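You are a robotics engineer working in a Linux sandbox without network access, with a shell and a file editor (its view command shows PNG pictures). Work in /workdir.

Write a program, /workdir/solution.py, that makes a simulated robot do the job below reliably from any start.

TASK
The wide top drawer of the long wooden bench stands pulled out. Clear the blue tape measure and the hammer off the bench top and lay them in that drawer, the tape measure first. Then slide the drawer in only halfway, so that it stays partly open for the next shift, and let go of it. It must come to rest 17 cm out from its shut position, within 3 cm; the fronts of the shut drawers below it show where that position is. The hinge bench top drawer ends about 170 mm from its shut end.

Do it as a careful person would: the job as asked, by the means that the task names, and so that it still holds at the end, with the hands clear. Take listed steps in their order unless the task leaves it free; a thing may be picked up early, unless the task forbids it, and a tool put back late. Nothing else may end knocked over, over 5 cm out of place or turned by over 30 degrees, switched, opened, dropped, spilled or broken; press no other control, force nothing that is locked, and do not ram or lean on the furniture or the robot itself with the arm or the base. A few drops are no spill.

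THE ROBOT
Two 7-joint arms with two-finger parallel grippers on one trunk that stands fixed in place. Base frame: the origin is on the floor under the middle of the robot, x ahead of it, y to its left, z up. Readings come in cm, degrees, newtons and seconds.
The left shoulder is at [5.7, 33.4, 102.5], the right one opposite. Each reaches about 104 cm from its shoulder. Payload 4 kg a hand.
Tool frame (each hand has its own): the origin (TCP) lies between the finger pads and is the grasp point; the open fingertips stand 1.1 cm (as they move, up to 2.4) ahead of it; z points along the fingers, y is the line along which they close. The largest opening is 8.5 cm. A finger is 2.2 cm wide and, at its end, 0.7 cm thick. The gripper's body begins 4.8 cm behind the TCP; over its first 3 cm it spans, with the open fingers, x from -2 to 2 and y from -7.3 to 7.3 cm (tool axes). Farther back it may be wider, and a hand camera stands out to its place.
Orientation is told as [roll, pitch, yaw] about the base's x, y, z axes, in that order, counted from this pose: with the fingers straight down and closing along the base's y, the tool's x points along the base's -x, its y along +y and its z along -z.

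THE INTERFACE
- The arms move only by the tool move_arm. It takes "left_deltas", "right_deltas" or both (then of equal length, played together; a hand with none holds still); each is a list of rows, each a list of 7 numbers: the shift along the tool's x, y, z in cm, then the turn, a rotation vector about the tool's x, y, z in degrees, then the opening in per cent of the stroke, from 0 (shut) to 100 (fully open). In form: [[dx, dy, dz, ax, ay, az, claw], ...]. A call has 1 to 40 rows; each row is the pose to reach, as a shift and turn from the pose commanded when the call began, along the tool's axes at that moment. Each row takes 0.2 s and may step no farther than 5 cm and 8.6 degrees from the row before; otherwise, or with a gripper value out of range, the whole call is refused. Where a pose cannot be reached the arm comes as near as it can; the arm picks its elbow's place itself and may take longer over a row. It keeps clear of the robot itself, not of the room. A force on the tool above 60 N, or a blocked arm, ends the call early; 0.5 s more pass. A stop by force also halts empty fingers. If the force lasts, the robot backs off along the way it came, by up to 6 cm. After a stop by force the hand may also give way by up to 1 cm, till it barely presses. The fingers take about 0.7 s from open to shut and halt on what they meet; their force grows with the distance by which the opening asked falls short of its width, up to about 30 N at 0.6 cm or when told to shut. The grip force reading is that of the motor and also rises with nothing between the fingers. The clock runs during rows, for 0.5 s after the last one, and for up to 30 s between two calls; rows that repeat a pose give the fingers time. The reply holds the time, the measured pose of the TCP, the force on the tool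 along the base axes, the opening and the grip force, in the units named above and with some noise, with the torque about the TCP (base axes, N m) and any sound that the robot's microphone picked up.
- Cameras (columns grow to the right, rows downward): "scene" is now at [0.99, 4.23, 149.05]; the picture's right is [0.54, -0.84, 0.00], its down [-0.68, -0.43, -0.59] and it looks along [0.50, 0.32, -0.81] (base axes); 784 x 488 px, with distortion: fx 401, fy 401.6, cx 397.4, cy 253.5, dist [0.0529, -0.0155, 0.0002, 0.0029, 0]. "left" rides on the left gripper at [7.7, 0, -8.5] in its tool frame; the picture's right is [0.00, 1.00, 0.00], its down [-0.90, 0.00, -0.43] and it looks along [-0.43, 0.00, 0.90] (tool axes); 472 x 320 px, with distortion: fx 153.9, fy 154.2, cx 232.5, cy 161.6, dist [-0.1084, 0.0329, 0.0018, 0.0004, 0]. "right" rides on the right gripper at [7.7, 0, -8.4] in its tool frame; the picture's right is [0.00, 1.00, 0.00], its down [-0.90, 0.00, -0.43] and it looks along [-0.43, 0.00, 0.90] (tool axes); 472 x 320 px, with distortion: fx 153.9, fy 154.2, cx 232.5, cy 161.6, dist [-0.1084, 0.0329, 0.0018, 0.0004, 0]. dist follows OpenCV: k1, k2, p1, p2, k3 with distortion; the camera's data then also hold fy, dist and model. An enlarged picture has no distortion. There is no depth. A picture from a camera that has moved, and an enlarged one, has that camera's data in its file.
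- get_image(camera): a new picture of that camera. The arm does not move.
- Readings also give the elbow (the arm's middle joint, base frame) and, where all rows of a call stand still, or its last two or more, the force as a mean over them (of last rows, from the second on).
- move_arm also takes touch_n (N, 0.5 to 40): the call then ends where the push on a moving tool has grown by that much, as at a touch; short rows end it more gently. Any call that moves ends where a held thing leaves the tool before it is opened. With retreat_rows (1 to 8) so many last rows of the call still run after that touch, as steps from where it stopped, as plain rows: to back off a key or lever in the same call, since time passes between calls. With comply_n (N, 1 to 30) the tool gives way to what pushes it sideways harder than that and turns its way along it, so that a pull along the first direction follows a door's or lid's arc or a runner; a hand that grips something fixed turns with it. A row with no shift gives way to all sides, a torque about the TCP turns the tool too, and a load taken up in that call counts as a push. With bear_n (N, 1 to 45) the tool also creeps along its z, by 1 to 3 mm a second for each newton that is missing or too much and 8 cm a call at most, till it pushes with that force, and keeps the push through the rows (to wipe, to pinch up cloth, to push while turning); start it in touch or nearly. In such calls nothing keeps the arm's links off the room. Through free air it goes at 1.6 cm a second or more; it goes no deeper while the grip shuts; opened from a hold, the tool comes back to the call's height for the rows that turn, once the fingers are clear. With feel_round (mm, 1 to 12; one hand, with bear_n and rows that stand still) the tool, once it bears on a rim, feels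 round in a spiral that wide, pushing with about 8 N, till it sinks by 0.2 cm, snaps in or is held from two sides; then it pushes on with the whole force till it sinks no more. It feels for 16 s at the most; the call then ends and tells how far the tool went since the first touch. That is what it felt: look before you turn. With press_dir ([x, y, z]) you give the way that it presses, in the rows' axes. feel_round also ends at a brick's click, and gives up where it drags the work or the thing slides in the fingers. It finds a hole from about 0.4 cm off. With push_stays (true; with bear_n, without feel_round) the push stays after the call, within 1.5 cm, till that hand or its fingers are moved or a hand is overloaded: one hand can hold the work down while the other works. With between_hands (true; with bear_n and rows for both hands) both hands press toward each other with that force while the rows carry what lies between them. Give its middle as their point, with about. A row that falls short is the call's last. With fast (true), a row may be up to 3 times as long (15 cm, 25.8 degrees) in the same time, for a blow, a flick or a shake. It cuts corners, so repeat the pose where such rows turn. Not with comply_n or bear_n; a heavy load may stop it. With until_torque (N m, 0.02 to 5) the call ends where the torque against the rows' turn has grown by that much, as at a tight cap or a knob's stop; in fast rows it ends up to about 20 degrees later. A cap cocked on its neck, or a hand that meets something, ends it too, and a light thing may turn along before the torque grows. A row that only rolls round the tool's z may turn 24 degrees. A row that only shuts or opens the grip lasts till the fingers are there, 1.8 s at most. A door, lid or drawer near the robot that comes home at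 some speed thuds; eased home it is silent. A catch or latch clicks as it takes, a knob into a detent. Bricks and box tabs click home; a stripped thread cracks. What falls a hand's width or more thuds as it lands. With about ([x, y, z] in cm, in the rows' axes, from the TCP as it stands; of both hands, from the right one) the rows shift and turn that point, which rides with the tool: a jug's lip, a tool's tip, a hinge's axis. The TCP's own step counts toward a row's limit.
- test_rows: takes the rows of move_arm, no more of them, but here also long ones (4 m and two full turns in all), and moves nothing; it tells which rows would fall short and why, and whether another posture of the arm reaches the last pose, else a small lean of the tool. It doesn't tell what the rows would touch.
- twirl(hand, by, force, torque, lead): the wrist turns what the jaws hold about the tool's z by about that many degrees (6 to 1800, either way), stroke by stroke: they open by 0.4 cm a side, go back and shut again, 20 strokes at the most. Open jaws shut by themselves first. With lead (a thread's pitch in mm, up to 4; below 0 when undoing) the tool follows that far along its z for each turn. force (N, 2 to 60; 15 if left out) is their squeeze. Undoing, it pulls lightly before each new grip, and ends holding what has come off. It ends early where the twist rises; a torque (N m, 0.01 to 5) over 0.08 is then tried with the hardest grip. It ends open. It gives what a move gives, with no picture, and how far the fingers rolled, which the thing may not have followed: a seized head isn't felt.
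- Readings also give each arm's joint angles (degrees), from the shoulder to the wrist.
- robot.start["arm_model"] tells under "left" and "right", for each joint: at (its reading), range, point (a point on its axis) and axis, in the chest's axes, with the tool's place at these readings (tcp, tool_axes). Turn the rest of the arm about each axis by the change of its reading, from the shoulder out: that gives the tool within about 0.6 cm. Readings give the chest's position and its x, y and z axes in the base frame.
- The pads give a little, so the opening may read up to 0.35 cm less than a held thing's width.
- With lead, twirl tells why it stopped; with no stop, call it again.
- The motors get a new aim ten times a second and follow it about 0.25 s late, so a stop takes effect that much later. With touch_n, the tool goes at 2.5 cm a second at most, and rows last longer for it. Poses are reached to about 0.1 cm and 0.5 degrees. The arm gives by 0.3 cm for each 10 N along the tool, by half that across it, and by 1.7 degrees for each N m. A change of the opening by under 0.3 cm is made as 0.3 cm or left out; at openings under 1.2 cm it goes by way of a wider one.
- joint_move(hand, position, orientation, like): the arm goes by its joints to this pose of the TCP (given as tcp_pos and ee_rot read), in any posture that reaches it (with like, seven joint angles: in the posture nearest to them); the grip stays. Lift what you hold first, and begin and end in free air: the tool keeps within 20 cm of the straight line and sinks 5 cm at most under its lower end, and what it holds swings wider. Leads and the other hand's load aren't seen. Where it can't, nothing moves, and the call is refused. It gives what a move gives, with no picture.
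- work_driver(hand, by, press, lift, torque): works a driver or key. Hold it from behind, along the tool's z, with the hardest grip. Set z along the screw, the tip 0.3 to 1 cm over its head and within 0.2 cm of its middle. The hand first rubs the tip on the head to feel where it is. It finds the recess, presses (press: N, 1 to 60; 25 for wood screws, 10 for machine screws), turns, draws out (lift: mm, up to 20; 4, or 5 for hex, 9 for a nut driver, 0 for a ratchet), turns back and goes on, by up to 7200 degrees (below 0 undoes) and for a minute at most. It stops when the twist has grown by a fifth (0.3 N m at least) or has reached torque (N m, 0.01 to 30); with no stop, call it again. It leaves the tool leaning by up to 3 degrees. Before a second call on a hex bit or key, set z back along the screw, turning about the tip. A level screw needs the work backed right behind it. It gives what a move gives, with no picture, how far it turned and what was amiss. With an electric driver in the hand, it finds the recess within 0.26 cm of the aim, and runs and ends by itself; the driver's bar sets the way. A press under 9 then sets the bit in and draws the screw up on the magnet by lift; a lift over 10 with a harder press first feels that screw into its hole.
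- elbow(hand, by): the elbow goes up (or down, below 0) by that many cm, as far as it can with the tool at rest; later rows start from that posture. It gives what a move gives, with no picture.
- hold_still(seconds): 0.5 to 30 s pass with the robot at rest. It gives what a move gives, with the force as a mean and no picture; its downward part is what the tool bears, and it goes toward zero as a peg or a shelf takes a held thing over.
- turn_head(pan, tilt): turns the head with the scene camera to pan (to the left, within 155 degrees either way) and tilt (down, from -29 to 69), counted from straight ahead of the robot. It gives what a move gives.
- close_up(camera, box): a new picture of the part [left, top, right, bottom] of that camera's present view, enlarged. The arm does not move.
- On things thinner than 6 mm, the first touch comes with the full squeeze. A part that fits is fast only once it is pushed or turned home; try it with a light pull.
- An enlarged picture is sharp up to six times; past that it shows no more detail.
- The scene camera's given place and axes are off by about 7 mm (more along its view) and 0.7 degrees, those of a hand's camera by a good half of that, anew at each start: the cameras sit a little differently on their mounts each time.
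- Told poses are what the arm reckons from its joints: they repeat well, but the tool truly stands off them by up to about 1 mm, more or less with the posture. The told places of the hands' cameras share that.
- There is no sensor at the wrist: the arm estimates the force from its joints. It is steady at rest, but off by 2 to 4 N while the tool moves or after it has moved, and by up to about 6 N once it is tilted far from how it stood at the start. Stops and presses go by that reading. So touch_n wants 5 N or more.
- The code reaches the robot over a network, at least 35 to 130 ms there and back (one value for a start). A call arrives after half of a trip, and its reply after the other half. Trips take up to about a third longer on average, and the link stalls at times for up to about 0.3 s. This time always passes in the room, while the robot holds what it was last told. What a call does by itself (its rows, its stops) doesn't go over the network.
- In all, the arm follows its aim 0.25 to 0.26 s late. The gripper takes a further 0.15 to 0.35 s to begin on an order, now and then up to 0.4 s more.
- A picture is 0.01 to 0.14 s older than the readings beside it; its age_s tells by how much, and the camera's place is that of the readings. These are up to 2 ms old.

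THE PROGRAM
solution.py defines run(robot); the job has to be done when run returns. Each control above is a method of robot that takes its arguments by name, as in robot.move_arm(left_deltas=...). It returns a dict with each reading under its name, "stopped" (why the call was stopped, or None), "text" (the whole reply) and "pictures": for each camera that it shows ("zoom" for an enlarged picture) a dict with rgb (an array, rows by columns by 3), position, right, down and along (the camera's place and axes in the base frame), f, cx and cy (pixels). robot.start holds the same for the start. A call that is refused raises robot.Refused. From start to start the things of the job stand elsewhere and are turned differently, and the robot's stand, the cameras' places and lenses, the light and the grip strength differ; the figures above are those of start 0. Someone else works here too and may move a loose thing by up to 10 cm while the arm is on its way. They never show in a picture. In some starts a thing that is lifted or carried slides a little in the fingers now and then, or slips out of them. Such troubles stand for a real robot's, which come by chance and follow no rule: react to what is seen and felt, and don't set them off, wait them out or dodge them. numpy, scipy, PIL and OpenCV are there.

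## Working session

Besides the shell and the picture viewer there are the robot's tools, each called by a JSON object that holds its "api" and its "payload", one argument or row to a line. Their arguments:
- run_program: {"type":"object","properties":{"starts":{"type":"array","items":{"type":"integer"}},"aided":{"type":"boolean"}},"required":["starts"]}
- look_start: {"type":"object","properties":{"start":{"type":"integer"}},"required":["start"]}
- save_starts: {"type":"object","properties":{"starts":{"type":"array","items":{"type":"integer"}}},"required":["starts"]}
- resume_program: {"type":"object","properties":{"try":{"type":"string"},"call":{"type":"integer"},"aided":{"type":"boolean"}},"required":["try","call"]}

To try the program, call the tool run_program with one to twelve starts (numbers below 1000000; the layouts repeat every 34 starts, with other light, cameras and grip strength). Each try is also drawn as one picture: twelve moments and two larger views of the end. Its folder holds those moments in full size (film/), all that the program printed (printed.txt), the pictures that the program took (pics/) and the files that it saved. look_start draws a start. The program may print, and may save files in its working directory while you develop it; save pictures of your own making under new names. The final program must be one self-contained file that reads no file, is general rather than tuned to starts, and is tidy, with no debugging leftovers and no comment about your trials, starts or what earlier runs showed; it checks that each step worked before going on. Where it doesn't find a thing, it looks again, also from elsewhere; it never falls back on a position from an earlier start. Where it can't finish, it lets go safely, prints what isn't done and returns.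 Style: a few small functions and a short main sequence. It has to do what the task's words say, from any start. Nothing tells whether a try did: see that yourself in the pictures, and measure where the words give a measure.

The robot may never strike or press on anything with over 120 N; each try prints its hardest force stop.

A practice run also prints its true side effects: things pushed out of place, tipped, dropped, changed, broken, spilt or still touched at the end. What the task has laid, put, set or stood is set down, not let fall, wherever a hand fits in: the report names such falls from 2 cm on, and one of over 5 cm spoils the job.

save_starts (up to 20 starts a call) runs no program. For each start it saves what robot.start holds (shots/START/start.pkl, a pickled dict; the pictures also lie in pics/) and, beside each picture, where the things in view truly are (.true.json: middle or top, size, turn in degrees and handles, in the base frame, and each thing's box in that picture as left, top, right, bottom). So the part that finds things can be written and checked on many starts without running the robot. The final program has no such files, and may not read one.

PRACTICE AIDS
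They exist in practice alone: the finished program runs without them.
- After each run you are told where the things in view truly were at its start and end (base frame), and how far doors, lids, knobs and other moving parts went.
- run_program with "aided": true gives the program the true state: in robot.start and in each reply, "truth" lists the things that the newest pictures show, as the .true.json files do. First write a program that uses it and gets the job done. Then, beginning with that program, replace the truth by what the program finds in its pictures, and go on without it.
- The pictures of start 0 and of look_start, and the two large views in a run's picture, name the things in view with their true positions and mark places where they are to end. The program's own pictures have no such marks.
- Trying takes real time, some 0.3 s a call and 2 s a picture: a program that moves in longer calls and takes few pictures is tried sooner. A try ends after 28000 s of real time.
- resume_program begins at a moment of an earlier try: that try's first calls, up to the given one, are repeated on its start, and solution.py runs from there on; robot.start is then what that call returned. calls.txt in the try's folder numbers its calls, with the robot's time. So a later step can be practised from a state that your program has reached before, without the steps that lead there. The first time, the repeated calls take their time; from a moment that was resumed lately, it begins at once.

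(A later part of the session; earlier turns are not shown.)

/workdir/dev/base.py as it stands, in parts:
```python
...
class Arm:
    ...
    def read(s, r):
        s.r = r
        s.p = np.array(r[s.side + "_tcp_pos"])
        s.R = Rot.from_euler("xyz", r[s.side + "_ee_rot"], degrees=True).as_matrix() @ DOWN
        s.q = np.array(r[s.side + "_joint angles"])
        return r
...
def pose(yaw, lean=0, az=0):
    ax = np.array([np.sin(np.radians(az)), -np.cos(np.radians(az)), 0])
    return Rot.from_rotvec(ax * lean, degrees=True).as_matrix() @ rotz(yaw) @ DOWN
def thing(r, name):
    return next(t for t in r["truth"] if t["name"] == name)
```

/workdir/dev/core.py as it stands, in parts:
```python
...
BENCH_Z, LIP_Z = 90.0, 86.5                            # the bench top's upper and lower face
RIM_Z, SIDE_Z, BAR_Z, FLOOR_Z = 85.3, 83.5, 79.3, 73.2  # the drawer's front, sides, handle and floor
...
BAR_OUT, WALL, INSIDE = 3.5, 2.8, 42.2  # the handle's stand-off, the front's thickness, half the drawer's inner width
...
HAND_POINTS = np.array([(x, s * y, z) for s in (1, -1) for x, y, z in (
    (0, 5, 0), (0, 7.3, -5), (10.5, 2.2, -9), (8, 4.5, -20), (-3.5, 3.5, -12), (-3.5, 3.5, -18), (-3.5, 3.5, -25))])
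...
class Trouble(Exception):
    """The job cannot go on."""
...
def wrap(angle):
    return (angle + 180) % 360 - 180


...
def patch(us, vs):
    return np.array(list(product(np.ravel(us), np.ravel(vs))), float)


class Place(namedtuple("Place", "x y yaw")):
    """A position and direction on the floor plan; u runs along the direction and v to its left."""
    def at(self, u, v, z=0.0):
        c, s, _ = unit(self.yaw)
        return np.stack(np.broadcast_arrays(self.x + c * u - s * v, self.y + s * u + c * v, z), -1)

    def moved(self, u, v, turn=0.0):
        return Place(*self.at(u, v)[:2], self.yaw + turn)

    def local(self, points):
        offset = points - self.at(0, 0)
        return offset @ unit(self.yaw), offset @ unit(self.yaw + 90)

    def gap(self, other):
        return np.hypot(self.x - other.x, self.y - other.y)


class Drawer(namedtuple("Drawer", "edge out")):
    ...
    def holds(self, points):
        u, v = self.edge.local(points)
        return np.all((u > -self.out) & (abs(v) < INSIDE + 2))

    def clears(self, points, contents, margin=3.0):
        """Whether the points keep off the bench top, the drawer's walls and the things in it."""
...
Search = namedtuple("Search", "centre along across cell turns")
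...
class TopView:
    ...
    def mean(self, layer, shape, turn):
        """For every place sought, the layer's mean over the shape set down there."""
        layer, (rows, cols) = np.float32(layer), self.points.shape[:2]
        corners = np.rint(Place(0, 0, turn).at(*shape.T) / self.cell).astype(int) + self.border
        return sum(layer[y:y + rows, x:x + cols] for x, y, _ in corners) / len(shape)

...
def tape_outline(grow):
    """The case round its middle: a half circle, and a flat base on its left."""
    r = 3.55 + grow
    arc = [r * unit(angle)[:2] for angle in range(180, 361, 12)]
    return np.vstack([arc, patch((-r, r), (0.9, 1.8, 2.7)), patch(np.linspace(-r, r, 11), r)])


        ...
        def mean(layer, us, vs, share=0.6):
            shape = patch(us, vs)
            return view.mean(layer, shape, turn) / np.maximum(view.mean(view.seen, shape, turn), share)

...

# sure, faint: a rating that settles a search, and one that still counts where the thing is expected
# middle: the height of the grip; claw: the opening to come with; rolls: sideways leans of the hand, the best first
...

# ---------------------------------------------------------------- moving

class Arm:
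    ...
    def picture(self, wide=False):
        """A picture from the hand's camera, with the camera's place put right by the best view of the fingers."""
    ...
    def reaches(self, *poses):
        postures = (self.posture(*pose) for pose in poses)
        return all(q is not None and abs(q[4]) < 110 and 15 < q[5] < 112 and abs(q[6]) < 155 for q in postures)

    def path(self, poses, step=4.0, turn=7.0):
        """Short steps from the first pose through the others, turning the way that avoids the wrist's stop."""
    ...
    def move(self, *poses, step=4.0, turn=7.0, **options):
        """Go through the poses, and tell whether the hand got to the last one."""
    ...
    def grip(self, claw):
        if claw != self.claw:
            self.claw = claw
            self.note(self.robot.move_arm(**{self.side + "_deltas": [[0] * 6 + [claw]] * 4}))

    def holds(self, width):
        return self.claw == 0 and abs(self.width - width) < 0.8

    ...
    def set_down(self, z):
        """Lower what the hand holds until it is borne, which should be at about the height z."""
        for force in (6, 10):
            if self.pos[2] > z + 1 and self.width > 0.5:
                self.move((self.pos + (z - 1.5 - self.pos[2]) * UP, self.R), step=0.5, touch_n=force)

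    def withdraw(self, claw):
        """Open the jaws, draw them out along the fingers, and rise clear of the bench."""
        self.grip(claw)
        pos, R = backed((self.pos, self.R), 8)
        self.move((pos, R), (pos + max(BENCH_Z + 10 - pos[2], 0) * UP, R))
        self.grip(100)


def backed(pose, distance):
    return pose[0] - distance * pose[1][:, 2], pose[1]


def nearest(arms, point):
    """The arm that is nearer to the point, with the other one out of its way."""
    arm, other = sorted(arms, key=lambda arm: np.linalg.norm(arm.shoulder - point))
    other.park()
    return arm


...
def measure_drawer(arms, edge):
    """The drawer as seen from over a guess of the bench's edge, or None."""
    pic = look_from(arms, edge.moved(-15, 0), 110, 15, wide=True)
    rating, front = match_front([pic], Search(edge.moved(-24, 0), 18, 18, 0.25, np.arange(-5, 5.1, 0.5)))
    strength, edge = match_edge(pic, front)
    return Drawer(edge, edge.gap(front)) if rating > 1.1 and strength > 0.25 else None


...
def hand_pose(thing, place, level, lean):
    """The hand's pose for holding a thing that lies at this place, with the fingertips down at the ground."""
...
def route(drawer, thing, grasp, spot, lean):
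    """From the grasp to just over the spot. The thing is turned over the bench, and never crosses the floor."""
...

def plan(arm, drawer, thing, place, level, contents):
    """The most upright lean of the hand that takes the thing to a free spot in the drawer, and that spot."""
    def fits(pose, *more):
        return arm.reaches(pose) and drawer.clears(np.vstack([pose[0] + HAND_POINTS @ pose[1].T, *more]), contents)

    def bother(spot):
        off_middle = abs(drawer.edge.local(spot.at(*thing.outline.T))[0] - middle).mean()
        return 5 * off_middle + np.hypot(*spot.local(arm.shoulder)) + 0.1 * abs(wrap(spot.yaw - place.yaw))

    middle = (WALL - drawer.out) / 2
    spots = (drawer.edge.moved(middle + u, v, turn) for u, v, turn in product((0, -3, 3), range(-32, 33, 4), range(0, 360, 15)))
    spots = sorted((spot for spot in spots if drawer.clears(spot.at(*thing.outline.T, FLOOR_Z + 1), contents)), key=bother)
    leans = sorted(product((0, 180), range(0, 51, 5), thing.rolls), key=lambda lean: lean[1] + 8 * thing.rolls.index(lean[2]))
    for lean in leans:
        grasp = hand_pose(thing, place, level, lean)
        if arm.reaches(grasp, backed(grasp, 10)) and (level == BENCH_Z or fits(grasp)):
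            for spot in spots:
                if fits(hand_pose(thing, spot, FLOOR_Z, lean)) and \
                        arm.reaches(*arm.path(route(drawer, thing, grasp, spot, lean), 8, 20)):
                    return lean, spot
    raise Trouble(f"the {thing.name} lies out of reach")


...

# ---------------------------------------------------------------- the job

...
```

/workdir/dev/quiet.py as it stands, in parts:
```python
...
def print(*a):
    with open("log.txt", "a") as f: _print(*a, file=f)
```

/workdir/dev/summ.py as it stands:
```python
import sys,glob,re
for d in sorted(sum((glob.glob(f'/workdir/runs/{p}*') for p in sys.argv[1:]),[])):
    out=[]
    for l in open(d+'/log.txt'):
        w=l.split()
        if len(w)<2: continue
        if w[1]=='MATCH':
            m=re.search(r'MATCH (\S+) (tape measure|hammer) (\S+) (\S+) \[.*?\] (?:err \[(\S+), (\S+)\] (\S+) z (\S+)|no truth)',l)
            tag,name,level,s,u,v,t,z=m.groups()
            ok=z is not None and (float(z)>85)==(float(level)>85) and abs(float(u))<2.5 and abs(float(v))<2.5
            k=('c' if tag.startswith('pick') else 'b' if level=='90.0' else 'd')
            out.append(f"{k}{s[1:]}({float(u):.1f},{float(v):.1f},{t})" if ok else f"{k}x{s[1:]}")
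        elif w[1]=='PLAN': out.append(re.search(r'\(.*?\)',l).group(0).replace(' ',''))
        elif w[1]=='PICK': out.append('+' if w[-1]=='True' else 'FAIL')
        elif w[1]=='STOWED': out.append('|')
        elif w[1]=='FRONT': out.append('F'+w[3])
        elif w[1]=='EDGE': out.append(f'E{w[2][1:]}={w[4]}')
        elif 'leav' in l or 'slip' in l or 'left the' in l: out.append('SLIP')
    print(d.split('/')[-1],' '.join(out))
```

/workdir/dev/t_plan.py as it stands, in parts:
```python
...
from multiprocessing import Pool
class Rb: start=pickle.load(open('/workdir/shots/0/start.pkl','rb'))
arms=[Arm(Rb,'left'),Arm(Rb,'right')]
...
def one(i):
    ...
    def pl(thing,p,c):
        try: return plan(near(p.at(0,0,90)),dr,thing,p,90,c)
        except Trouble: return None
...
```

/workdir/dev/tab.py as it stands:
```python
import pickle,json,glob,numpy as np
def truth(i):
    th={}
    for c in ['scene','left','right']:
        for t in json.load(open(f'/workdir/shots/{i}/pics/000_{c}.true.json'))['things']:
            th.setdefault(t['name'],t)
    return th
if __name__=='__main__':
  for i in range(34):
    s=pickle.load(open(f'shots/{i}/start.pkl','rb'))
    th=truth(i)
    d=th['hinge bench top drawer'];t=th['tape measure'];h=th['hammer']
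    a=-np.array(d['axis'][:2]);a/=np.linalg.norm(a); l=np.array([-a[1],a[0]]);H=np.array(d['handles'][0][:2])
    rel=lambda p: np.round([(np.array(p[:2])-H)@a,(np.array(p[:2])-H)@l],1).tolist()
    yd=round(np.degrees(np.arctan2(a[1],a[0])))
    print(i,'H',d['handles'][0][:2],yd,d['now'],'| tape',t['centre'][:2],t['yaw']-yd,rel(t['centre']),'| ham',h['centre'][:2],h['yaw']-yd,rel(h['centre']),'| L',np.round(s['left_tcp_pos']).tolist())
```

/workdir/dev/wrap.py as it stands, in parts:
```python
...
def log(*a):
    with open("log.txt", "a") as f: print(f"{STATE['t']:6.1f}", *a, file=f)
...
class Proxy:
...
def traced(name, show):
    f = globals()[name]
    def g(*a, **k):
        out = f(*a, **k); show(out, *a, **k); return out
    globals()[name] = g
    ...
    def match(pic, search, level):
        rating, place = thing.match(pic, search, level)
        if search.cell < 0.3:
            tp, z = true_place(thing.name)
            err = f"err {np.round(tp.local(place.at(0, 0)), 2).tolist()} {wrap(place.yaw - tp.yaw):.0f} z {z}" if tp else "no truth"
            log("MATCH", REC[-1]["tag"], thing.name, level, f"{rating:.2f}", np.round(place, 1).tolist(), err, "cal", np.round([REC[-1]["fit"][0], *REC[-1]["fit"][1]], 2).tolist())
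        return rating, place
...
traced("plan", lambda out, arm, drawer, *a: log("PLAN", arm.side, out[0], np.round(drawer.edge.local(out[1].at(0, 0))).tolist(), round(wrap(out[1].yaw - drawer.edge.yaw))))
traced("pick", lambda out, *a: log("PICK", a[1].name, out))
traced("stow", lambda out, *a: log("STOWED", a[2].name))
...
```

```bash
cd /workdir/dev; cat > ed.py <<'EOF'
class Ed:
    def __init__(s,f): s.f=f; s.s=open(f).read()
    def rep(s,a,b):
        assert s.s.count(a)==1,(s.s.count(a),a); s.s=s.s.replace(a,b); return s
    def between(s,a,b,new):
        i=s.s.index(a); j=s.s.index(b,i); s.s=s.s[:i]+new+s.s[j:]; return s
    def save(s): open(s.f,'w').write(s.s)
EOF
python3 - <<'EOF'
from ed import Ed
e=Ed('core.py')
e.between('# sure, faint:','# ---------------------------------------------------------------- moving','''# sure: a rating that settles a search; faint: one that will do from close by, where the thing is expected.
# middle, width: the height and width of the grip; claw: the opening to come with.
# turns, rolls: the directions to grip in and the hand's sideways leans, the firmest first.
Thing = namedtuple("Thing", "name match sure faint middle width claw turns rolls outline")
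TAPE = Thing("tape measure", match_tape, sure=0.5, faint=0.45, middle=1.7, width=7.1, claw=100,
             turns=(0, 90), rolls=(0,), outline=tape_outline(0.5))
HAMMER = Thing("hammer", match_hammer, sure=0.2, faint=0.02, middle=1.3, width=2.4, claw=65,
               turns=(0,), rolls=(15, -15, 20, -20, 25, -25, 0),
               outline=np.vstack([patch(np.arange(-24.5, 3.5, 3), (-1.6, 1.6)), patch((3.4, 6.5), (-5.4, 0, 5.4))]))


''')
e.rep("rating > 1.1 and","rating > 1.0 and")
e.between('def plan(','# ---------------------------------------------------------------- the job','''def free_spots(arm, drawer, thing, place, contents):
    """Places for the thing in the drawer: first those well off its front and the bench, and near the arm."""
    def bother(spot):
        off_middle = abs(drawer.edge.local(spot.at(*thing.outline.T))[0] - middle).mean()
        return 5 * off_middle + np.hypot(*spot.local(arm.shoulder)) + 0.1 * abs(wrap(spot.yaw - place.yaw))

    middle = (WALL - drawer.out) / 2
    grid = product(middle + np.array([0, -3, 3]), range(-32, 33, 4), range(0, 360, 15))
    spots = sorted((drawer.edge.moved(*offset) for offset in grid), key=bother)
    return [spot for spot in spots if drawer.clears(spot.at(*thing.outline.T, FLOOR_Z + 1), contents)]


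def plan(arm, drawer, thing, place, level, contents, turn):
    """The best lean of the hand that takes the thing to a free spot in the drawer, and that spot."""
    def fits(pose):
        return arm.reaches(pose) and drawer.clears(pose[0] + HAND_POINTS @ pose[1].T, contents)

    spots = free_spots(arm, drawer, thing, place, contents)
    leans = product((turn, turn + 180), range(0, 51, 5), thing.rolls)
    for lean in sorted(leans, key=lambda lean: lean[1] + 8 * thing.rolls.index(lean[2])):
        grasp = hand_pose(thing, place, level, lean)
        if arm.reaches(grasp, backed(grasp, 10)) and (level == BENCH_Z or fits(grasp)):
            for spot in spots:
                if fits(hand_pose(thing, spot, FLOOR_Z, lean)) and \\
                        arm.reaches(*arm.path(route(drawer, thing, grasp, spot, lean), 8, 20)):
                    return lean, spot
    raise Trouble(f"the {thing.name} lies out of reach")


def pick(arm, thing, place, level, lean, look):
    """Come down on the thing, look whether it is still there if asked to, and grip it. Tells whether it is held."""
    grasp = hand_pose(thing, place, level, lean)
    pos, R = backed(grasp, 10)
    arm.move((np.append(pos[:2], max(pos[2], BENCH_Z + 9)), R), (pos, R), backed(grasp, 4.5))
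    if look:
        rating, seen = thing.match(arm.picture(), Search(place, 3, 3, 0.12, [0]), level)
        if rating < thing.faint or seen.gap(place) > 1.5:
            return False
        grasp = hand_pose(thing, Place(*np.mean([place, seen], 0)), level, lean)
    arm.grip(thing.claw)
    if arm.move(backed(grasp, 4), grasp, step=0.5, touch_n=7):
        arm.grip(0)
    return arm.holds(thing.width)


def stow(arms, drawer, thing, contents):
    """Lay the thing in the drawer, and return the place where it is then seen to lie."""
    expected, misses = BENCH_Z, []
    for _ in range(12):
        place, level = seek(arms, drawer, thing, expected)
        if level == FLOOR_Z and drawer.holds(place.at(*thing.outline.T)):
            return place
        # After a miss at this very place, go by the view from afar alone; after two, grip in the other direction.
        tries, expected = sum(place.gap(miss) < 1 for miss in misses), BENCH_Z
        arm = nearest(arms, place.at(0, 0, level))
        lean, spot = plan(arm, drawer, thing, place, level, contents, thing.turns[tries // 2 % len(thing.turns)])
        if pick(arm, thing, place, level, lean, look=tries % 2 == 0):
            arm.move(*route(drawer, thing, (arm.pos, arm.R), spot, lean), step=2, turn=5)
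            if arm.holds(thing.width):
                arm.set_down(hand_pose(thing, spot, FLOOR_Z, lean)[0][2])
                expected = FLOOR_Z
        else:
            misses.append(place)
        arm.withdraw(thing.claw)
    raise Trouble(f"the {thing.name} could not be carried over")


''')
e.save()
e=Ed('t_plan.py'); e.rep("dr,thing,p,90,c)","dr,thing,p,90,c,TURN*(thing is TAPE))").rep("class Rb","TURN=int(sys.argv[1])\nclass Rb"); e.save()
EOF
python3 t_plan.py 90 | cut -c1-130 | sed -n '1,12p;16p'
cat > exp8.py <<'EOF'

# ---- experiment: visit every view in each first search, and grip the tape across
TAPE = TAPE._replace(turns=(90, 0))
_seek, _count = seek, {}
def seek(arms, drawer, thing, expected):
    _count[thing.name] = _count.get(thing.name, 0) + 1
    if _count[thing.name] == (1 if thing.name == "tape measure" else 2):
        try: _seek(arms, drawer, thing._replace(sure=9), expected)
        except Trouble as why: log("ALL VIEWS", why)
    return _seek(arms, drawer, thing, expected)
EOF
cat core.py wrap.py exp8.py > ../solution.py
```

```text
multiprocessing.pool.RemoteTraceback: 
"""
Traceback (most recent call last):
  File "/workdir/dev/t_plan.py", line 20, in one
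    lean,spot=pl(TAPE,T,[]);f=lambda lean,spot:f"{lean} {np.round(dr.edge.local(spot.at(0,0))).tolist()} {wrap(spot.yaw-dr.edge.yaw):.0f}"
    ^^^^^^^^^
TypeError: cannot unpack non-iterable NoneType object
"""

The above exception was the direct cause of the following exception:

Traceback (most recent call last):
  File "/workdir/dev/t_plan.py", line 30, in <module>
    for o in p.map(one,range(34)): print(o)
             ~~~~~^^^^^^^^^^^^^^^
TypeError: cannot unpack non-iterable NoneType object
```

{"api": "run_program", "payload": {
  "starts": [37,43,34,40],
  "aided": true
}}

```text
start 37: the program crashed; ended at 52 s after 22 calls; force stops 0; side effects: tape measure is still touched; picture: runs/030_start37/film.png
truly, at the start (base frame, cm): tape measure middle [54.8, 56.6, 91.7], turned -120.0 degrees; hinge bench top drawer inside top [47.5, 72.0, 73.2], turned -90.0 degrees; hammer middle [67.6, 54.9, 91.6], turned -88.0 degrees; hinge bench top drawer middle [41.3, 72.0, 75.7], slid to 33.0 (shut 0.0, open 42.9); steel cup hinge middle [60.1, -5.9, 90.8], turned 46.0 degrees; steel cup hinge middle [59.9, 20.0, 90.8], turned 153.0 degrees; steel butt hinge middle [65.0, 5.0, 90.4], turned 47.0 degrees; steel butt hinge middle [60.0, 75.0, 90.4], turned 177.0 degrees; steel cup hinge middle [67.0, 80.1, 90.8], turned 91.0 degrees
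truly, at the end (base frame, cm): tape measure middle [54.8, 56.6, 91.7], turned -120.0 degrees; hinge bench top drawer inside top [47.5, 72.0, 73.2], turned -90.0 degrees; hammer middle [67.6, 54.9, 91.6], turned -88.0 degrees; hinge bench top drawer middle [41.3, 72.0, 75.7], slid to 33.0 (shut 0.0, open 42.9); steel butt hinge middle [60.0, 75.0, 90.4], turned 177.0 degrees; steel cup hinge middle [67.0, 80.1, 90.8], turned 91.0 degrees; steel cup hinge middle [59.9, 20.0, 90.8], turned 153.0 degrees; hinge bench third drawer middle [74.3, 72.0, 60.8], slid to 0.0 (shut 0.0, open 42.9)
truly, parts that move: hinge bench top drawer slides from 0 (shut) to 429 (open) mm: 330 at the start, 330 to 330 on the way, 330 at the end; first drawer slide inner rail slides from 0 (shut) to 280 (open) mm: 0 at the start, 0 to 0 on the way, 0 at the end; hinge bench third drawer slides from 0 (shut) to 429 (open) mm: 0 at the start, 0 to 0 on the way, 0 at the end
Traceback (most recent call last):
  File "solution.py", line 643, in run
    _run(Proxy(robot))
    ~~~~^^^^^^^^^^^^^^
  File "solution.py", line 564, in run
    contents.append(stow(arms, drawer, thing, contents))
                    ~~~~^^^^^^^^^^^^^^^^^^^^^^^^^^^^^^^
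  File "solution.py", line 605, in g
    out = f(*a, **k); show(out, *a, **k); return out
  File "solution.py", line 543, in stow
    if pick(arm, thing, place, level, lean, look=tries % 2 == 0):
       ~~~~^^^^^^^^^^^^^^^^^^^^^^^^^^^^^^^^^^^^^^^^^^^^^^^^^^^^^
  File "solution.py", line 605, in g
    out = f(*a, **k); show(out, *a, **k); return out
                      ~~~~^^^^^^^^^^^^^^
TypeError: <lambda>() got an unexpected keyword argument 'look'

start 43: the program ran to its end; ended at 64 s after 23 calls; force stops 0; side effects: none; picture: runs/030_start43/film.png
truly, at the start (base frame, cm): tape measure middle [71.7, -12.9, 91.7], turned -165.0 degrees; hinge bench top drawer inside top [77.4, 3.2, 73.2], turned -135.0 degrees; hammer middle [58.6, -32.5, 91.5], turned -44.0 degrees; hinge bench top drawer middle [73.0, 7.6, 75.7], slid to 33.0 (shut 0.0, open 42.9); steel cup hinge middle [49.4, -42.3, 90.8], turned 108.0 degrees
truly, at the end (base frame, cm): tape measure middle [71.7, -12.9, 91.7], turned -165.0 degrees; hinge bench top drawer inside top [77.4, 3.2, 73.2], turned -135.0 degrees; hammer middle [58.6, -32.5, 91.5], turned -44.0 degrees; hinge bench top drawer middle [73.0, 7.6, 75.7], slid to 33.0 (shut 0.0, open 42.9); steel butt hinge middle [88.4, -3.5, 90.4], turned 132.0 degrees; steel cup hinge middle [49.4, -42.3, 90.8], turned 108.0 degrees; steel cup hinge middle [97.0, -4.8, 90.8], turned 46.0 degrees
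truly, parts that move: hinge bench top drawer slides from 0 (shut) to 429 (open) mm: 330 at the start, 330 to 330 on the way, 330 at the end
Stopped: the tape measure lies out of reach. Not done: lay the tape measure in the drawer; lay the hammer in the drawer; slide the drawer in halfway.

start 34: the program crashed; ended at 52 s after 22 calls; force stops 0; side effects: tape measure is still touched; picture: runs/030_start34/film.png
truly, at the start (base frame, cm): tape measure middle [69.8, 51.6, 91.7], turned -120.0 degrees; hinge bench top drawer inside top [62.5, 67.0, 73.2], turned -90.0 degrees; hammer middle [74.6, 36.7, 91.5], turned 0.0 degrees; hinge bench top drawer middle [56.3, 67.0, 75.7], slid to 33.0 (shut 0.0, open 42.9); steel cup hinge middle [74.9, 15.0, 90.8], turned 153.0 degrees; steel cup hinge middle [75.1, -10.9, 90.8], turned 46.0 degrees
truly, at the end (base frame, cm): tape measure middle [69.8, 51.6, 91.7], turned -120.0 degrees; hinge bench top drawer inside top [62.5, 67.0, 73.2], turned -90.0 degrees; hammer middle [74.6, 36.7, 91.5], turned 0.0 degrees; hinge bench top drawer middle [56.3, 67.0, 75.7], slid to 33.0 (shut 0.0, open 42.9); steel butt hinge middle [75.0, 70.0, 90.4], turned 177.0 degrees; steel cup hinge middle [82.0, 75.1, 90.8], turned 91.0 degrees; steel cup hinge middle [74.9, 15.0, 90.8], turned 153.0 degrees; hinge bench third drawer middle [89.3, 67.0, 60.8], slid to 0.0 (shut 0.0, open 42.9)
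truly, parts that move: hinge bench top drawer slides from 0 (shut) to 429 (open) mm: 330 at the start, 330 to 330 on the way, 330 at the end; first drawer slide inner rail slides from 0 (shut) to 280 (open) mm: 0 at the start, 0 to 0 on the way, 0 at the end; hinge bench third drawer slides from 0 (shut) to 429 (open) mm: 0 at the start, 0 to 0 on the way, 0 at the end
Traceback (most recent call last):
  File "solution.py", line 643, in run
    _run(Proxy(robot))
    ~~~~^^^^^^^^^^^^^^
  File "solution.py", line 564, in run
    contents.append(stow(arms, drawer, thing, contents))
                    ~~~~^^^^^^^^^^^^^^^^^^^^^^^^^^^^^^^
  File "solution.py", line 605, in g
    out = f(*a, **k); show(out, *a, **k); return out
  File "solution.py", line 543, in stow
    if pick(arm, thing, place, level, lean, look=tries % 2 == 0):
       ~~~~^^^^^^^^^^^^^^^^^^^^^^^^^^^^^^^^^^^^^^^^^^^^^^^^^^^^^
  File "solution.py", line 605, in g
    out = f(*a, **k); show(out, *a, **k); return out
                      ~~~~^^^^^^^^^^^^^^
TypeError: <lambda>() got an unexpected keyword argument 'look'

start 40: the program crashed; ended at 43 s after 20 calls; force stops 0; side effects: none; picture: runs/030_start40/film.png
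truly, at the start (base frame, cm): tape measure middle [64.8, 46.6, 91.7], turned -120.0 degrees; hinge bench top drawer inside top [57.5, 62.0, 73.2], turned -90.0 degrees; hammer middle [69.8, 25.1, 91.5], turned -12.0 degrees; hinge bench top drawer middle [51.3, 62.0, 75.7], slid to 33.0 (shut 0.0, open 42.9); steel cup hinge middle [69.9, 10.0, 90.8], turned 153.0 degrees; steel cup hinge middle [70.1, -15.9, 90.8], turned 46.0 degrees; steel butt hinge middle [75.0, -5.0, 90.4], turned 47.0 degrees
truly, at the end (base frame, cm): tape measure middle [65.6, 39.1, 91.7], turned -121.0 degrees; hinge bench top drawer inside top [57.5, 62.0, 73.2], turned -90.0 degrees; hammer middle [69.8, 25.1, 91.5], turned -12.0 degrees; hinge bench top drawer middle [51.3, 62.0, 75.7], slid to 33.0 (shut 0.0, open 42.9); steel butt hinge middle [70.0, 65.0, 90.4], turned 177.0 degrees; steel cup hinge middle [77.0, 70.1, 90.8], turned 91.0 degrees; steel cup hinge middle [69.9, 10.0, 90.8], turned 153.0 degrees; hinge bench third drawer middle [84.3, 62.0, 60.8], slid to 0.0 (shut 0.0, open 42.9)
truly, parts that move: hinge bench top drawer slides from 0 (shut) to 429 (open) mm: 330 at the start, 330 to 330 on the way, 330 at the end; first drawer slide inner rail slides from 0 (shut) to 280 (open) mm: 0 at the start, 0 to 0 on the way, 0 at the end; hinge bench third drawer slides from 0 (shut) to 429 (open) mm: 0 at the start, 0 to 0 on the way, 0 at the end
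Traceback (most recent call last):
  File "solution.py", line 643, in run
    _run(Proxy(robot))
    ~~~~^^^^^^^^^^^^^^
  File "solution.py", line 564, in run
    contents.append(stow(arms, drawer, thing, contents))
                    ~~~~^^^^^^^^^^^^^^^^^^^^^^^^^^^^^^^
  File "solution.py", line 605, in g
    out = f(*a, **k); show(out, *a, **k); return out
  File "solution.py", line 543, in stow
    if pick(arm, thing, place, level, lean, look=tries % 2 == 0):
       ~~~~^^^^^^^^^^^^^^^^^^^^^^^^^^^^^^^^^^^^^^^^^^^^^^^^^^^^^
  File "solution.py", line 605, in g
    out = f(*a, **k); show(out, *a, **k); return out
                      ~~~~^^^^^^^^^^^^^^
TypeError: <lambda>() got an unexpected keyword argument 'look'
```

```bash
cd /workdir/dev; python3 - <<'EOF'
from ed import Ed
e=Ed('core.py')
e.between('def plan(','        grasp = hand_pose(thing, place, level, lean)\n        if arm.reaches','''def leans(thing, turns):
    """The ways to hold the thing, as turn, pitch and roll of the hand; for each turn, the most upright first."""
    ways = sorted(product((0, 180), range(0, 51, 5), thing.rolls), key=lambda w: w[1] + 8 * thing.rolls.index(w[2]))
    return [(turn + flip, pitch, roll) for turn in turns for flip, pitch, roll in ways]


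def plan(arm, drawer, thing, place, level, contents, turns):
    """The first lean of the hand that takes the thing to a free spot in the drawer, and that spot."""
    def fits(pose):
        return arm.reaches(pose) and drawer.clears(pose[0] + HAND_POINTS @ pose[1].T, contents)

    spots = free_spots(arm, drawer, thing, place, contents)
    for lean in leans(thing, turns):
''')
e.rep("thing.turns[tries // 2 % len(thing.turns)])","np.roll(thing.turns, tries // 2))")
e.save()
Ed('t_plan.py').rep("TURN*(thing is TAPE))","np.roll(thing.turns,TURN))").save()
Ed('wrap.py').rep('traced("pick", lambda out, *a:','traced("pick", lambda out, *a, **k:').save()
EOF
python3 t_plan.py 1 | cut -c1-130 | sed -n '1,12p;16p'; cat core.py wrap.py exp8.py > ../solution.py; python3 summ.py 030; grep " [lr] n" ../runs/030_start43/log.txt | cut -c1-170
```

```text
 0 tape (np.int64(90), 5, 0) [-17.0, -32.0] -120 | ham at 84,37,0: (np.int64(0), 20, 15) [-11.0, -12.0] -75 0.5s | 25/0 25/0 15/0 
 1 tape (np.int64(90), 0, 0) [-14.0, -32.0] -120 | ham at 74,50,90: (np.int64(180), 0, 15) [-17.0, -16.0] -105 0.4s | 5/0 5/0 0/0 
 2 tape (np.int64(90), 0, 0) [-17.0, -28.0] -120 | ham at 80,29,-88: (np.int64(0), 0, 15) [-11.0, -4.0] -90 0.4s | 15/0 10/0 5/0 0
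 3 tape (np.int64(90), 0, 0) [-14.0, -20.0] -120 | ham at 68,46,-88: (np.int64(0), 0, 15) [-11.0, 8.0] -75 0.3s | 0/0 0/0 0/0 0/0 
 4 tape (np.int64(90), 0, 0) [-17.0, -28.0] -120 | ham at 79,30,-11: (np.int64(0), 10, 15) [-11.0, -4.0] -75 0.5s | 15/0 10/0 5/0 
 5 tape (np.int64(90), 0, 0) [-17.0, -28.0] -120 | ham at 79,28,-11: (np.int64(0), 15, 15) [-11.0, 4.0] -75 0.7s | 15/0 10/0 5/0 0
 6 tape (np.int64(90), 0, 0) [-17.0, -28.0] -120 | ham at 79,23,-12: (np.int64(0), 15, 15) [-11.0, 4.0] -75 0.3s | 15/0 10/0 5/0 0
 7 tape (np.int64(90), 0, 0) [-17.0, -28.0] -120 | ham at 79,33,3: (np.int64(0), 15, 15) [-11.0, 4.0] -75 0.4s | 15/0 10/0 5/0 0/0
 8 tape (np.int64(90), 0, 0) [-17.0, -28.0] -120 | ham at 78,34,-87: (np.int64(0), 0, 15) [-11.0, -4.0] -90 0.4s | 15/0 10/0 5/0 0
 9 tape (np.int64(180), 10, 0) [-14.0, -32.0] -120 | ham at 65,-39,-44: (np.int64(0), 0, 15) [-11.0, -12.0] -60 0.4s | 15/0 20/0 5
10 tape (np.int64(90), 0, 0) [-17.0, -32.0] -120 | ham at 79,31,-91: (np.int64(0), 0, 15) [-11.0, -8.0] -90 0.5s | 15/0 15/0 5/0 5
11 tape (np.int64(90), 0, 0) [-14.0, -32.0] -120 | ham at 74,49,93: (np.int64(180), 0, 15) [-17.0, -16.0] -105 0.4s | 5/0 5/0 0/0 
15 tape (np.int64(90), 5, 0) [-17.0, -32.0] -120 | ham at 81,29,-90: (np.int64(0), 0, 15) [-14.0, -12.0] -90 0.7s | 25/0 25/0 15/0
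030_start34 F3.21 F2.06 E.67=33.2 b.88(-0.1,0.2,-2) dx.09 b.36(-0.1,0.1,-127) dx.19 b.88(-0.1,0.2,2) dx.20 bx.06 dx.05 b.86(0.3,0.3,-2) dx.20 b.82(0.2,-0.0,2) dx.34 b.88(-0.1,0.3,-2) dx.09 (90,5,0) c.73(-0.1,0.2,-2)
030_start37 F2.50 F1.54 E.67=32.8 b.89(-0.3,0.3,-2) dx.09 b.36(-0.2,0.1,-127) dx.18 b.84(-0.2,0.2,88) dx.20 bx.12 dx.13 b.87(-0.2,0.4,-2) dx.15 b.76(-0.5,0.7,-94) dx.35 b.88(-0.3,0.3,-2) dx.09 (90,0,0) c.73(-0.1,0.2,-2)
030_start40 F3.82 F1.97 E.61=33.2 b.88(-0.3,0.1,-1) dx.09 b.37(-0.4,-0.4,-119) dx.20 b.90(-0.8,-0.1,-1) dx.20 bx.09 dx.06 b.87(-0.5,-0.1,-1) dx.18 b.82(-0.5,0.0,-97) dx.34 b.88(-0.4,0.1,-1) dx.09 (90,0,0) cx.05
030_start43 F3.22 F1.93 E.60=33.0 b.86(-0.3,0.2,1) dx.09 b.32(0.1,-0.3,-116) dx.20 b.85(0.1,0.2,-2) dx.24 bx.09 dx.19 b.85(0.0,0.0,-2) dx.15 b.78(-0.1,0.4,-94) dx.34 b.86(-0.3,0.1,1) dx.09
   7.8    l n0 [28.0, 48.0, 115.0] a[30,-0,-0] F[0.1, -1.2, -0.1] T[0.18, -0.11, 0.17] w 8.52 q[-29, -7, 5, 94, 0, 93, 4] 
  15.8    r n0 [28.0, -48.0, 115.0] a[-30,-0,-0] F[-0.5, 1.2, -0.6] T[-0.06, -0.3, 0.13] w 8.52 q[-33, -6, 2, 94, 0, 93, 4] 
  20.4    l n14 [66.2, 12.0, 109.8] a[-44,15,0] F[0.1, 0.1, 0.8] T[-0.21, 0.09, 0.21] w 8.52 q[6, 40, -26, 45, 12, 84, 20] 
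  24.9    l n14 [27.9, 47.9, 114.7] a[30,-0,-0] F[-1.4, 0.6, -0.3] T[-0.08, -0.6, 0.16] w 8.52 q[-31, -7, 3, 94, 0, 93, 4] 
  28.8    r n13 [61.2, -9.9, 115.2] a[-46,30,0] F[0.5, 0.2, -1.8] T[-0.07, -0.1, -0.04] w 8.52 q[29, 38, -24, 42, 45, 100, -85] 
  33.2    r n13 [28.1, -48.0, 115.0] a[-30,0,-0] F[-1.3, -1.3, -0.5] T[0.07, -0.3, 0.1] w 8.52 q[-32, -7, 2, 94, 0, 93, 4] 
  37.4    l n14 [55.5, 3.2, 105.0] a[-45,15,0] F[-0.7, -0.2, 1.6] T[-0.16, -0.27, 0.29] w 8.52 q[10, 31, -33, 71, 15, 68, 4] 
  40.8    l n8 [74.3, 21.4, 115.1] a[-46,30,0] F[-0.7, 1.1, 0.7] T[-0.07, -0.15, 0.17] w 8.52 q[-11, 43, -36, 37, 8, 80, 34] 
  42.8    l n3 [74.4, 25.2, 105.4] a[-45,15,-0] F[-0.8, 0.3, 3.5] T[0.0, 0.08, 0.3] w 8.52 q[-5, 52, -29, 29, 14, 90, 35] 
  47.5    l n14 [28.0, 47.9, 114.9] a[30,0,0] F[-0.4, -2.0, 1.1] T[0.18, -0.25, 0.1] w 8.52 q[-43, -6, -7, 94, -1, 93, 6] 
  49.5    r n6 [39.6, -30.7, 115.0] a[-46,30,-0] F[-0.4, 0.6, -1.0] T[-0.05, -0.2, -0.12] w 8.52 q[-46, -13, -58, 100, 15, 72, -61] 
  51.8    r n6 [28.0, -48.1, 114.9] a[-30,1,0] F[0.3, 1.6, -0.6] T[-0.37, 0.03, -0.04] w 8.52 q[-40, -7, -4, 94, -1, 92, 6] 
  56.2    l n13 [46.9, 11.7, 102.0] a[-45,45,-0] F[-2.0, 0.9, 4.1] T[0.09, 0.12, 0.3] w 8.52 q[-7, 4, -20, 127, -67, 23, 90] 
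  60.3    l n13 [28.1, 48.0, 115.0] a[30,0,0] F[-0.1, -1.7, 1.6] T[0.17, -0.09, 0.16] w 8.52 q[-51, -6, -14, 93, -2, 93, 7] 
  64.2    r n13 [61.1, -9.8, 114.8] a[-45,30,-0] F[-0.5, 1.2, -1.2] T[-0.33, -0.28, -0.14] w 8.52 q[26, 39, -31, 43, 50, 102, -86] 
```

{"api": "run_program", "payload": {
  "starts": [37,43,34,40],
  "aided": true
}}

```text
start 37: the program ran to its end; ended at 169 s after 67 calls; force stops 0; side effects: none; picture: runs/031_start37/film.png
truly, at the start (base frame, cm): tape measure middle [54.8, 56.6, 91.7], turned -120.0 degrees; hinge bench top drawer inside top [47.5, 72.0, 73.2], turned -90.0 degrees; hammer middle [67.6, 54.9, 91.6], turned -88.0 degrees; hinge bench top drawer middle [41.3, 72.0, 75.7], slid to 33.0 (shut 0.0, open 42.9); steel cup hinge middle [60.1, -5.9, 90.8], turned 46.0 degrees; steel cup hinge middle [59.9, 20.0, 90.8], turned 153.0 degrees; steel butt hinge middle [65.0, 5.0, 90.4], turned 47.0 degrees; steel butt hinge middle [60.0, 75.0, 90.4], turned 177.0 degrees; steel cup hinge middle [67.0, 80.1, 90.8], turned 91.0 degrees
truly, at the end (base frame, cm): tape measure middle [51.7, 51.2, 74.9], turned -118.0 degrees; hammer middle [52.6, 88.1, 74.8], turned -75.0 degrees; hinge bench top drawer middle [57.4, 72.0, 75.7], slid to 16.9 (shut 0.0, open 42.9); steel butt hinge middle [60.0, 75.0, 90.4], turned 177.0 degrees; steel cup hinge middle [67.0, 80.1, 90.8], turned 91.0 degrees
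truly, parts that move: hinge bench top drawer slides from 0 (shut) to 429 (open) mm: 330 at the start, 169 to 330 on the way, 169 at the end; first drawer slide inner rail slides from 0 (shut) to 280 (open) mm: 0 at the start, 0 to 0 on the way, 0 at the end; hinge bench third drawer slides from 0 (shut) to 429 (open) mm: 0 at the start, 0 to 0 on the way, 0 at the end

start 43: the program ran to its end; ended at 224 s after 79 calls; force stops 0; side effects: none; picture: runs/031_start43/film.png
truly, at the start (base frame, cm): tape measure middle [71.7, -12.9, 91.7], turned -165.0 degrees; hinge bench top drawer inside top [77.4, 3.2, 73.2], turned -135.0 degrees; hammer middle [58.6, -32.5, 91.5], turned -44.0 degrees; hinge bench top drawer middle [73.0, 7.6, 75.7], slid to 33.0 (shut 0.0, open 42.9); steel cup hinge middle [49.4, -42.3, 90.8], turned 108.0 degrees
truly, at the end (base frame, cm): tape measure middle [56.9, -22.8, 74.9], turned 179.0 degrees; hammer middle [75.8, -2.1, 74.8], turned -105.0 degrees; hinge bench top drawer middle [84.3, -3.7, 75.7], slid to 17.02 (shut 0.0, open 42.9); steel cup hinge middle [31.3, -60.8, 90.8], turned 1.0 degrees; steel butt hinge middle [42.4, -56.6, 90.4], turned 2.0 degrees; steel butt hinge middle [88.4, -3.5, 90.4], turned 132.0 degrees; steel cup hinge middle [49.4, -42.3, 90.8], turned 108.0 degrees; steel cup hinge middle [97.0, -4.8, 90.8], turned 46.0 degrees; steel cup hinge middle [48.0, -72.0, 90.8], turned 141.0 degrees
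truly, parts that move: hinge bench top drawer slides from 0 (shut) to 429 (open) mm: 330 at the start, 170.2 to 330 on the way, 170.2 at the end; hinge bench third drawer slides from 0 (shut) to 429 (open) mm: 0 at the start, 0 to 0 on the way, 0 at the end

start 34: the program ran to its end; ended at 169 s after 67 calls; force stops 0; side effects: none; picture: runs/031_start34/film.png
truly, at the start (base frame, cm): tape measure middle [69.8, 51.6, 91.7], turned -120.0 degrees; hinge bench top drawer inside top [62.5, 67.0, 73.2], turned -90.0 degrees; hammer middle [74.6, 36.7, 91.5], turned 0.0 degrees; hinge bench top drawer middle [56.3, 67.0, 75.7], slid to 33.0 (shut 0.0, open 42.9); steel cup hinge middle [74.9, 15.0, 90.8], turned 153.0 degrees; steel cup hinge middle [75.1, -10.9, 90.8], turned 46.0 degrees
truly, at the end (base frame, cm): tape measure middle [63.3, 34.7, 74.9], turned -118.0 degrees; hinge bench top drawer inside top [78.4, 67.0, 73.2], turned -90.0 degrees; hammer middle [67.0, 63.4, 74.8], turned -74.0 degrees; hinge bench top drawer middle [72.2, 67.0, 75.7], slid to 17.12 (shut 0.0, open 42.9); steel butt hinge middle [75.0, 70.0, 90.4], turned 177.0 degrees; steel cup hinge middle [82.0, 75.1, 90.8], turned 91.0 degrees
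truly, parts that move: hinge bench top drawer slides from 0 (shut) to 429 (open) mm: 330 at the start, 171.2 to 330 on the way, 171.2 at the end; first drawer slide inner rail slides from 0 (shut) to 280 (open) mm: 0 at the start, 0 to 0 on the way, 0 at the end; hinge bench third drawer slides from 0 (shut) to 429 (open) mm: 0 at the start, 0 to 0 on the way, 0 at the end

start 40: the program ran to its end; ended at 192 s after 79 calls; force stops 0; side effects: none; picture: runs/031_start40/film.png
truly, at the start (base frame, cm): tape measure middle [64.8, 46.6, 91.7], turned -120.0 degrees; hinge bench top drawer inside top [57.5, 62.0, 73.2], turned -90.0 degrees; hammer middle [69.8, 25.1, 91.5], turned -12.0 degrees; hinge bench top drawer middle [51.3, 62.0, 75.7], slid to 33.0 (shut 0.0, open 42.9); steel cup hinge middle [69.9, 10.0, 90.8], turned 153.0 degrees; steel cup hinge middle [70.1, -15.9, 90.8], turned 46.0 degrees; steel butt hinge middle [75.0, -5.0, 90.4], turned 47.0 degrees
truly, at the end (base frame, cm): tape measure middle [58.4, 35.1, 74.9], turned -119.0 degrees; hammer middle [61.7, 76.1, 74.8], turned -74.0 degrees; hinge bench top drawer middle [67.2, 62.0, 75.7], slid to 17.15 (shut 0.0, open 42.9); steel butt hinge middle [70.0, 65.0, 90.4], turned 177.0 degrees; steel cup hinge middle [77.0, 70.1, 90.8], turned 91.0 degrees
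truly, parts that move: hinge bench top drawer slides from 0 (shut) to 429 (open) mm: 330 at the start, 171.5 to 330 on the way, 171.5 at the end; first drawer slide inner rail slides from 0 (shut) to 280 (open) mm: 0 at the start, 0 to 0 on the way, 0 at the end; hinge bench third drawer slides from 0 (shut) to 429 (open) mm: 0 at the start, 0 to 0 on the way, 0 at the end
```

```bash
cd /workdir/dev; python3 summ.py 031; grep -h " [lr] n" ../runs/031_*/log.txt | python3 -c "
import sys,re
import numpy as np
rows=[(np.linalg.norm(eval(re.search(r'F(\[.*?\])',l).group(1))),l) for l in sys.stdin]
for f,l in sorted(rows,reverse=True)[:8]: print(round(f,1),l[:200].rstrip())"
```

```text
031_start34 F3.21 F2.05 E.67=33.2 b.87(-0.0,0.2,-2) dx.09 b.33(-0.1,-0.3,-115) dx.19 b.88(-0.2,0.2,-2) dx.20 bx.06 dx.05 b.86(0.3,0.5,-2) dx.20 b.81(0.2,-0.0,2) dx.35 b.88(-0.1,0.3,-2) dx.09 (np.int64(90) c.72(-0.1,0.2,-2) + bx.02 d.77(-0.1,0.3,0) | b.44(0.2,-0.4,-2) dx.03 (np.int64(0) c.19(0.2,-0.2,-2) + bx.00 d.39(0.5,-0.0,-0) bx.04 d.14(0.2,0.1,0) bx.02 d.40(0.7,-0.0,-2) bx.03 dx.05 bx.02 d.29(0.1,0.2,0) bx.10 d.21(0.5,0.2,-2) bx.00 d.37(0.5,0.1,-2) | F1.50 E.62=33.0 F2.04 E.51=17.0
031_start37 F2.50 F1.53 E.62=32.8 b.89(-0.4,0.3,-2) dx.09 b.34(-0.5,-0.0,-122) dx.20 b.88(-0.4,0.1,-2) dx.20 bx.09 dx.11 b.87(-0.1,0.4,-2) dx.18 b.79(-0.4,0.6,-94) dx.35 b.88(-0.3,0.3,-2) dx.09 (np.int64(90) c.73(-0.2,0.2,-2) + bx.01 d.70(-0.3,0.3,-0) | b.25(-0.1,0.3,0) dx.02 (np.int64(0) c.59(0.3,-0.2,0) + bx.00 d.40(0.4,0.2,-1) bx.06 dx.02 bx.02 d.44(-0.0,0.1,-1) bx.03 d.35(-0.0,0.2,-2) bx.03 d.18(-0.0,0.1,2) bx.06 d.10(0.0,0.7,-5) bx.00 d.40(-0.3,0.2,-1) | F1.61 E.62=32.8 F2.11 E.58=17.0
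031_start40 F3.82 F1.97 E.62=33.2 b.87(-0.4,0.1,-1) dx.09 b.37(-0.1,-0.3,158) dx.20 b.90(-0.8,-0.2,-1) dx.19 bx.09 dx.06 b.87(-0.6,-0.1,-4) dx.19 b.83(-0.2,-0.2,2) dx.34 b.88(-0.4,0.1,-1) dx.09 (np.int64(90) c.74(-0.2,0.1,-1) + bx.02 d.77(-0.5,0.0,-2) | b.41(-0.1,0.2,-1) dx.03 (np.int64(0) c.15(-0.6,0.1,-1) + SLIP b.44(-0.1,0.5,-0) dx.02 bx.01 dx.10 bx.04 dx.03 bx.02 dx.06 b.38(0.1,0.2,0) dx.01 b.24(-0.4,0.4,-0) dx.02 b.41(0.0,0.2,-0) dx.02 (np.int64(0) c.07(0.6,0.4,-0) + bx.00 d.45(-0.1,0.2,-2) | F1.51 E.56=32.8 F2.03 E.50=17.0
031_start43 F3.22 F1.93 E.59=33.0 b.86(-0.4,0.1,1) dx.10 b.32(-0.1,-0.2,-122) dx.20 b.86(0.0,0.1,-2) dx.24 bx.09 dx.19 b.85(-0.0,0.1,-2) dx.18 b.79(-0.1,0.4,-94) dx.33 b.86(-0.3,0.1,1) dx.10 (np.int64(180) c.79(-0.3,0.0,1) + bx.00 d.76(-0.1,0.2,0) | b.30(0.1,0.1,-2) dx.05 (np.int64(0) c.28(0.3,-0.0,-2) + bx.00 d.38(-0.1,0.1,-0) bx.07 d.13(0.4,0.0,2) bx.02 d.27(0.5,-0.2,-0) bx.05 d.32(0.3,0.2,-2) bx.04 d.39(0.3,0.1,-0) bx.08 d.21(-0.0,0.1,-0) bx.00 d.48(0.6,0.1,-0) | F1.58 E.60=33.0 F2.05 E.59=17.2
6.9  213.1    l n33 [65.1, 14.8, 80.0] a[45,-0,-35] F[-1.5, 5.6, 3.8] T[-0.34, 0.23, 0.6] w 1.04 q[-150, -52, -139, 101, -94, 50, 23]
6.3  157.7    l n32 [45.4, 66.3, 79.9] a[91,-0,-45] F[-4.9, 3.8, 0.8] T[-0.85, -0.5, 0.28] w 1.01 q[-87, 52, -36, 120, -111, 14, 87]
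6.2  180.8    l n32 [40.3, 61.9, 79.6] a[91,-1,-65] F[-0.2, -1.0, -6.1] T[-0.41, 0.19, -0.18] w 0.96 q[58, -84, 125, 134, 30, -16, -16]
5.9  158.5    l n32 [30.6, 71.7, 79.8] a[91,-0,-45] F[-5.3, 2.1, -1.7] T[-0.6, 0.14, 0.61] w 1.0 q[-113, 54, -39, 118, -47, 19, 43]
5.8  125.4    r n3 [61.9, 0.6, 78.6] a[-106,-0,15] F[0.0, 0.4, -5.8] T[-0.14, -0.17, -0.02] w 2.44 q[23, 58, -28, 70, 45, 54, -169]
5.3   93.0    l n1 [53.1, 55.1, 78.8] a[-75,20,15] F[-0.2, -0.2, -5.3] T[0.15, -0.12, 0.39] w 2.45 q[-25, 46, 22, 100, -58, 49, 163]
5.1  124.3    r n40 [62.1, 0.6, 84.1] a[-106,-0,15] F[0.6, -0.6, -5.0] T[0.2, 0.02, 0.21] w 2.44 q[22, 55, -31, 67, 43, 60, -166]
4.9  215.4    l n4 [65.1, 14.8, 80.0] a[45,0,-34] F[-1.6, 3.2, 3.4] T[-0.49, -0.03, 0.18] w 3.87 q[-150, -52, -139, 101, -94, 50, 23]
```

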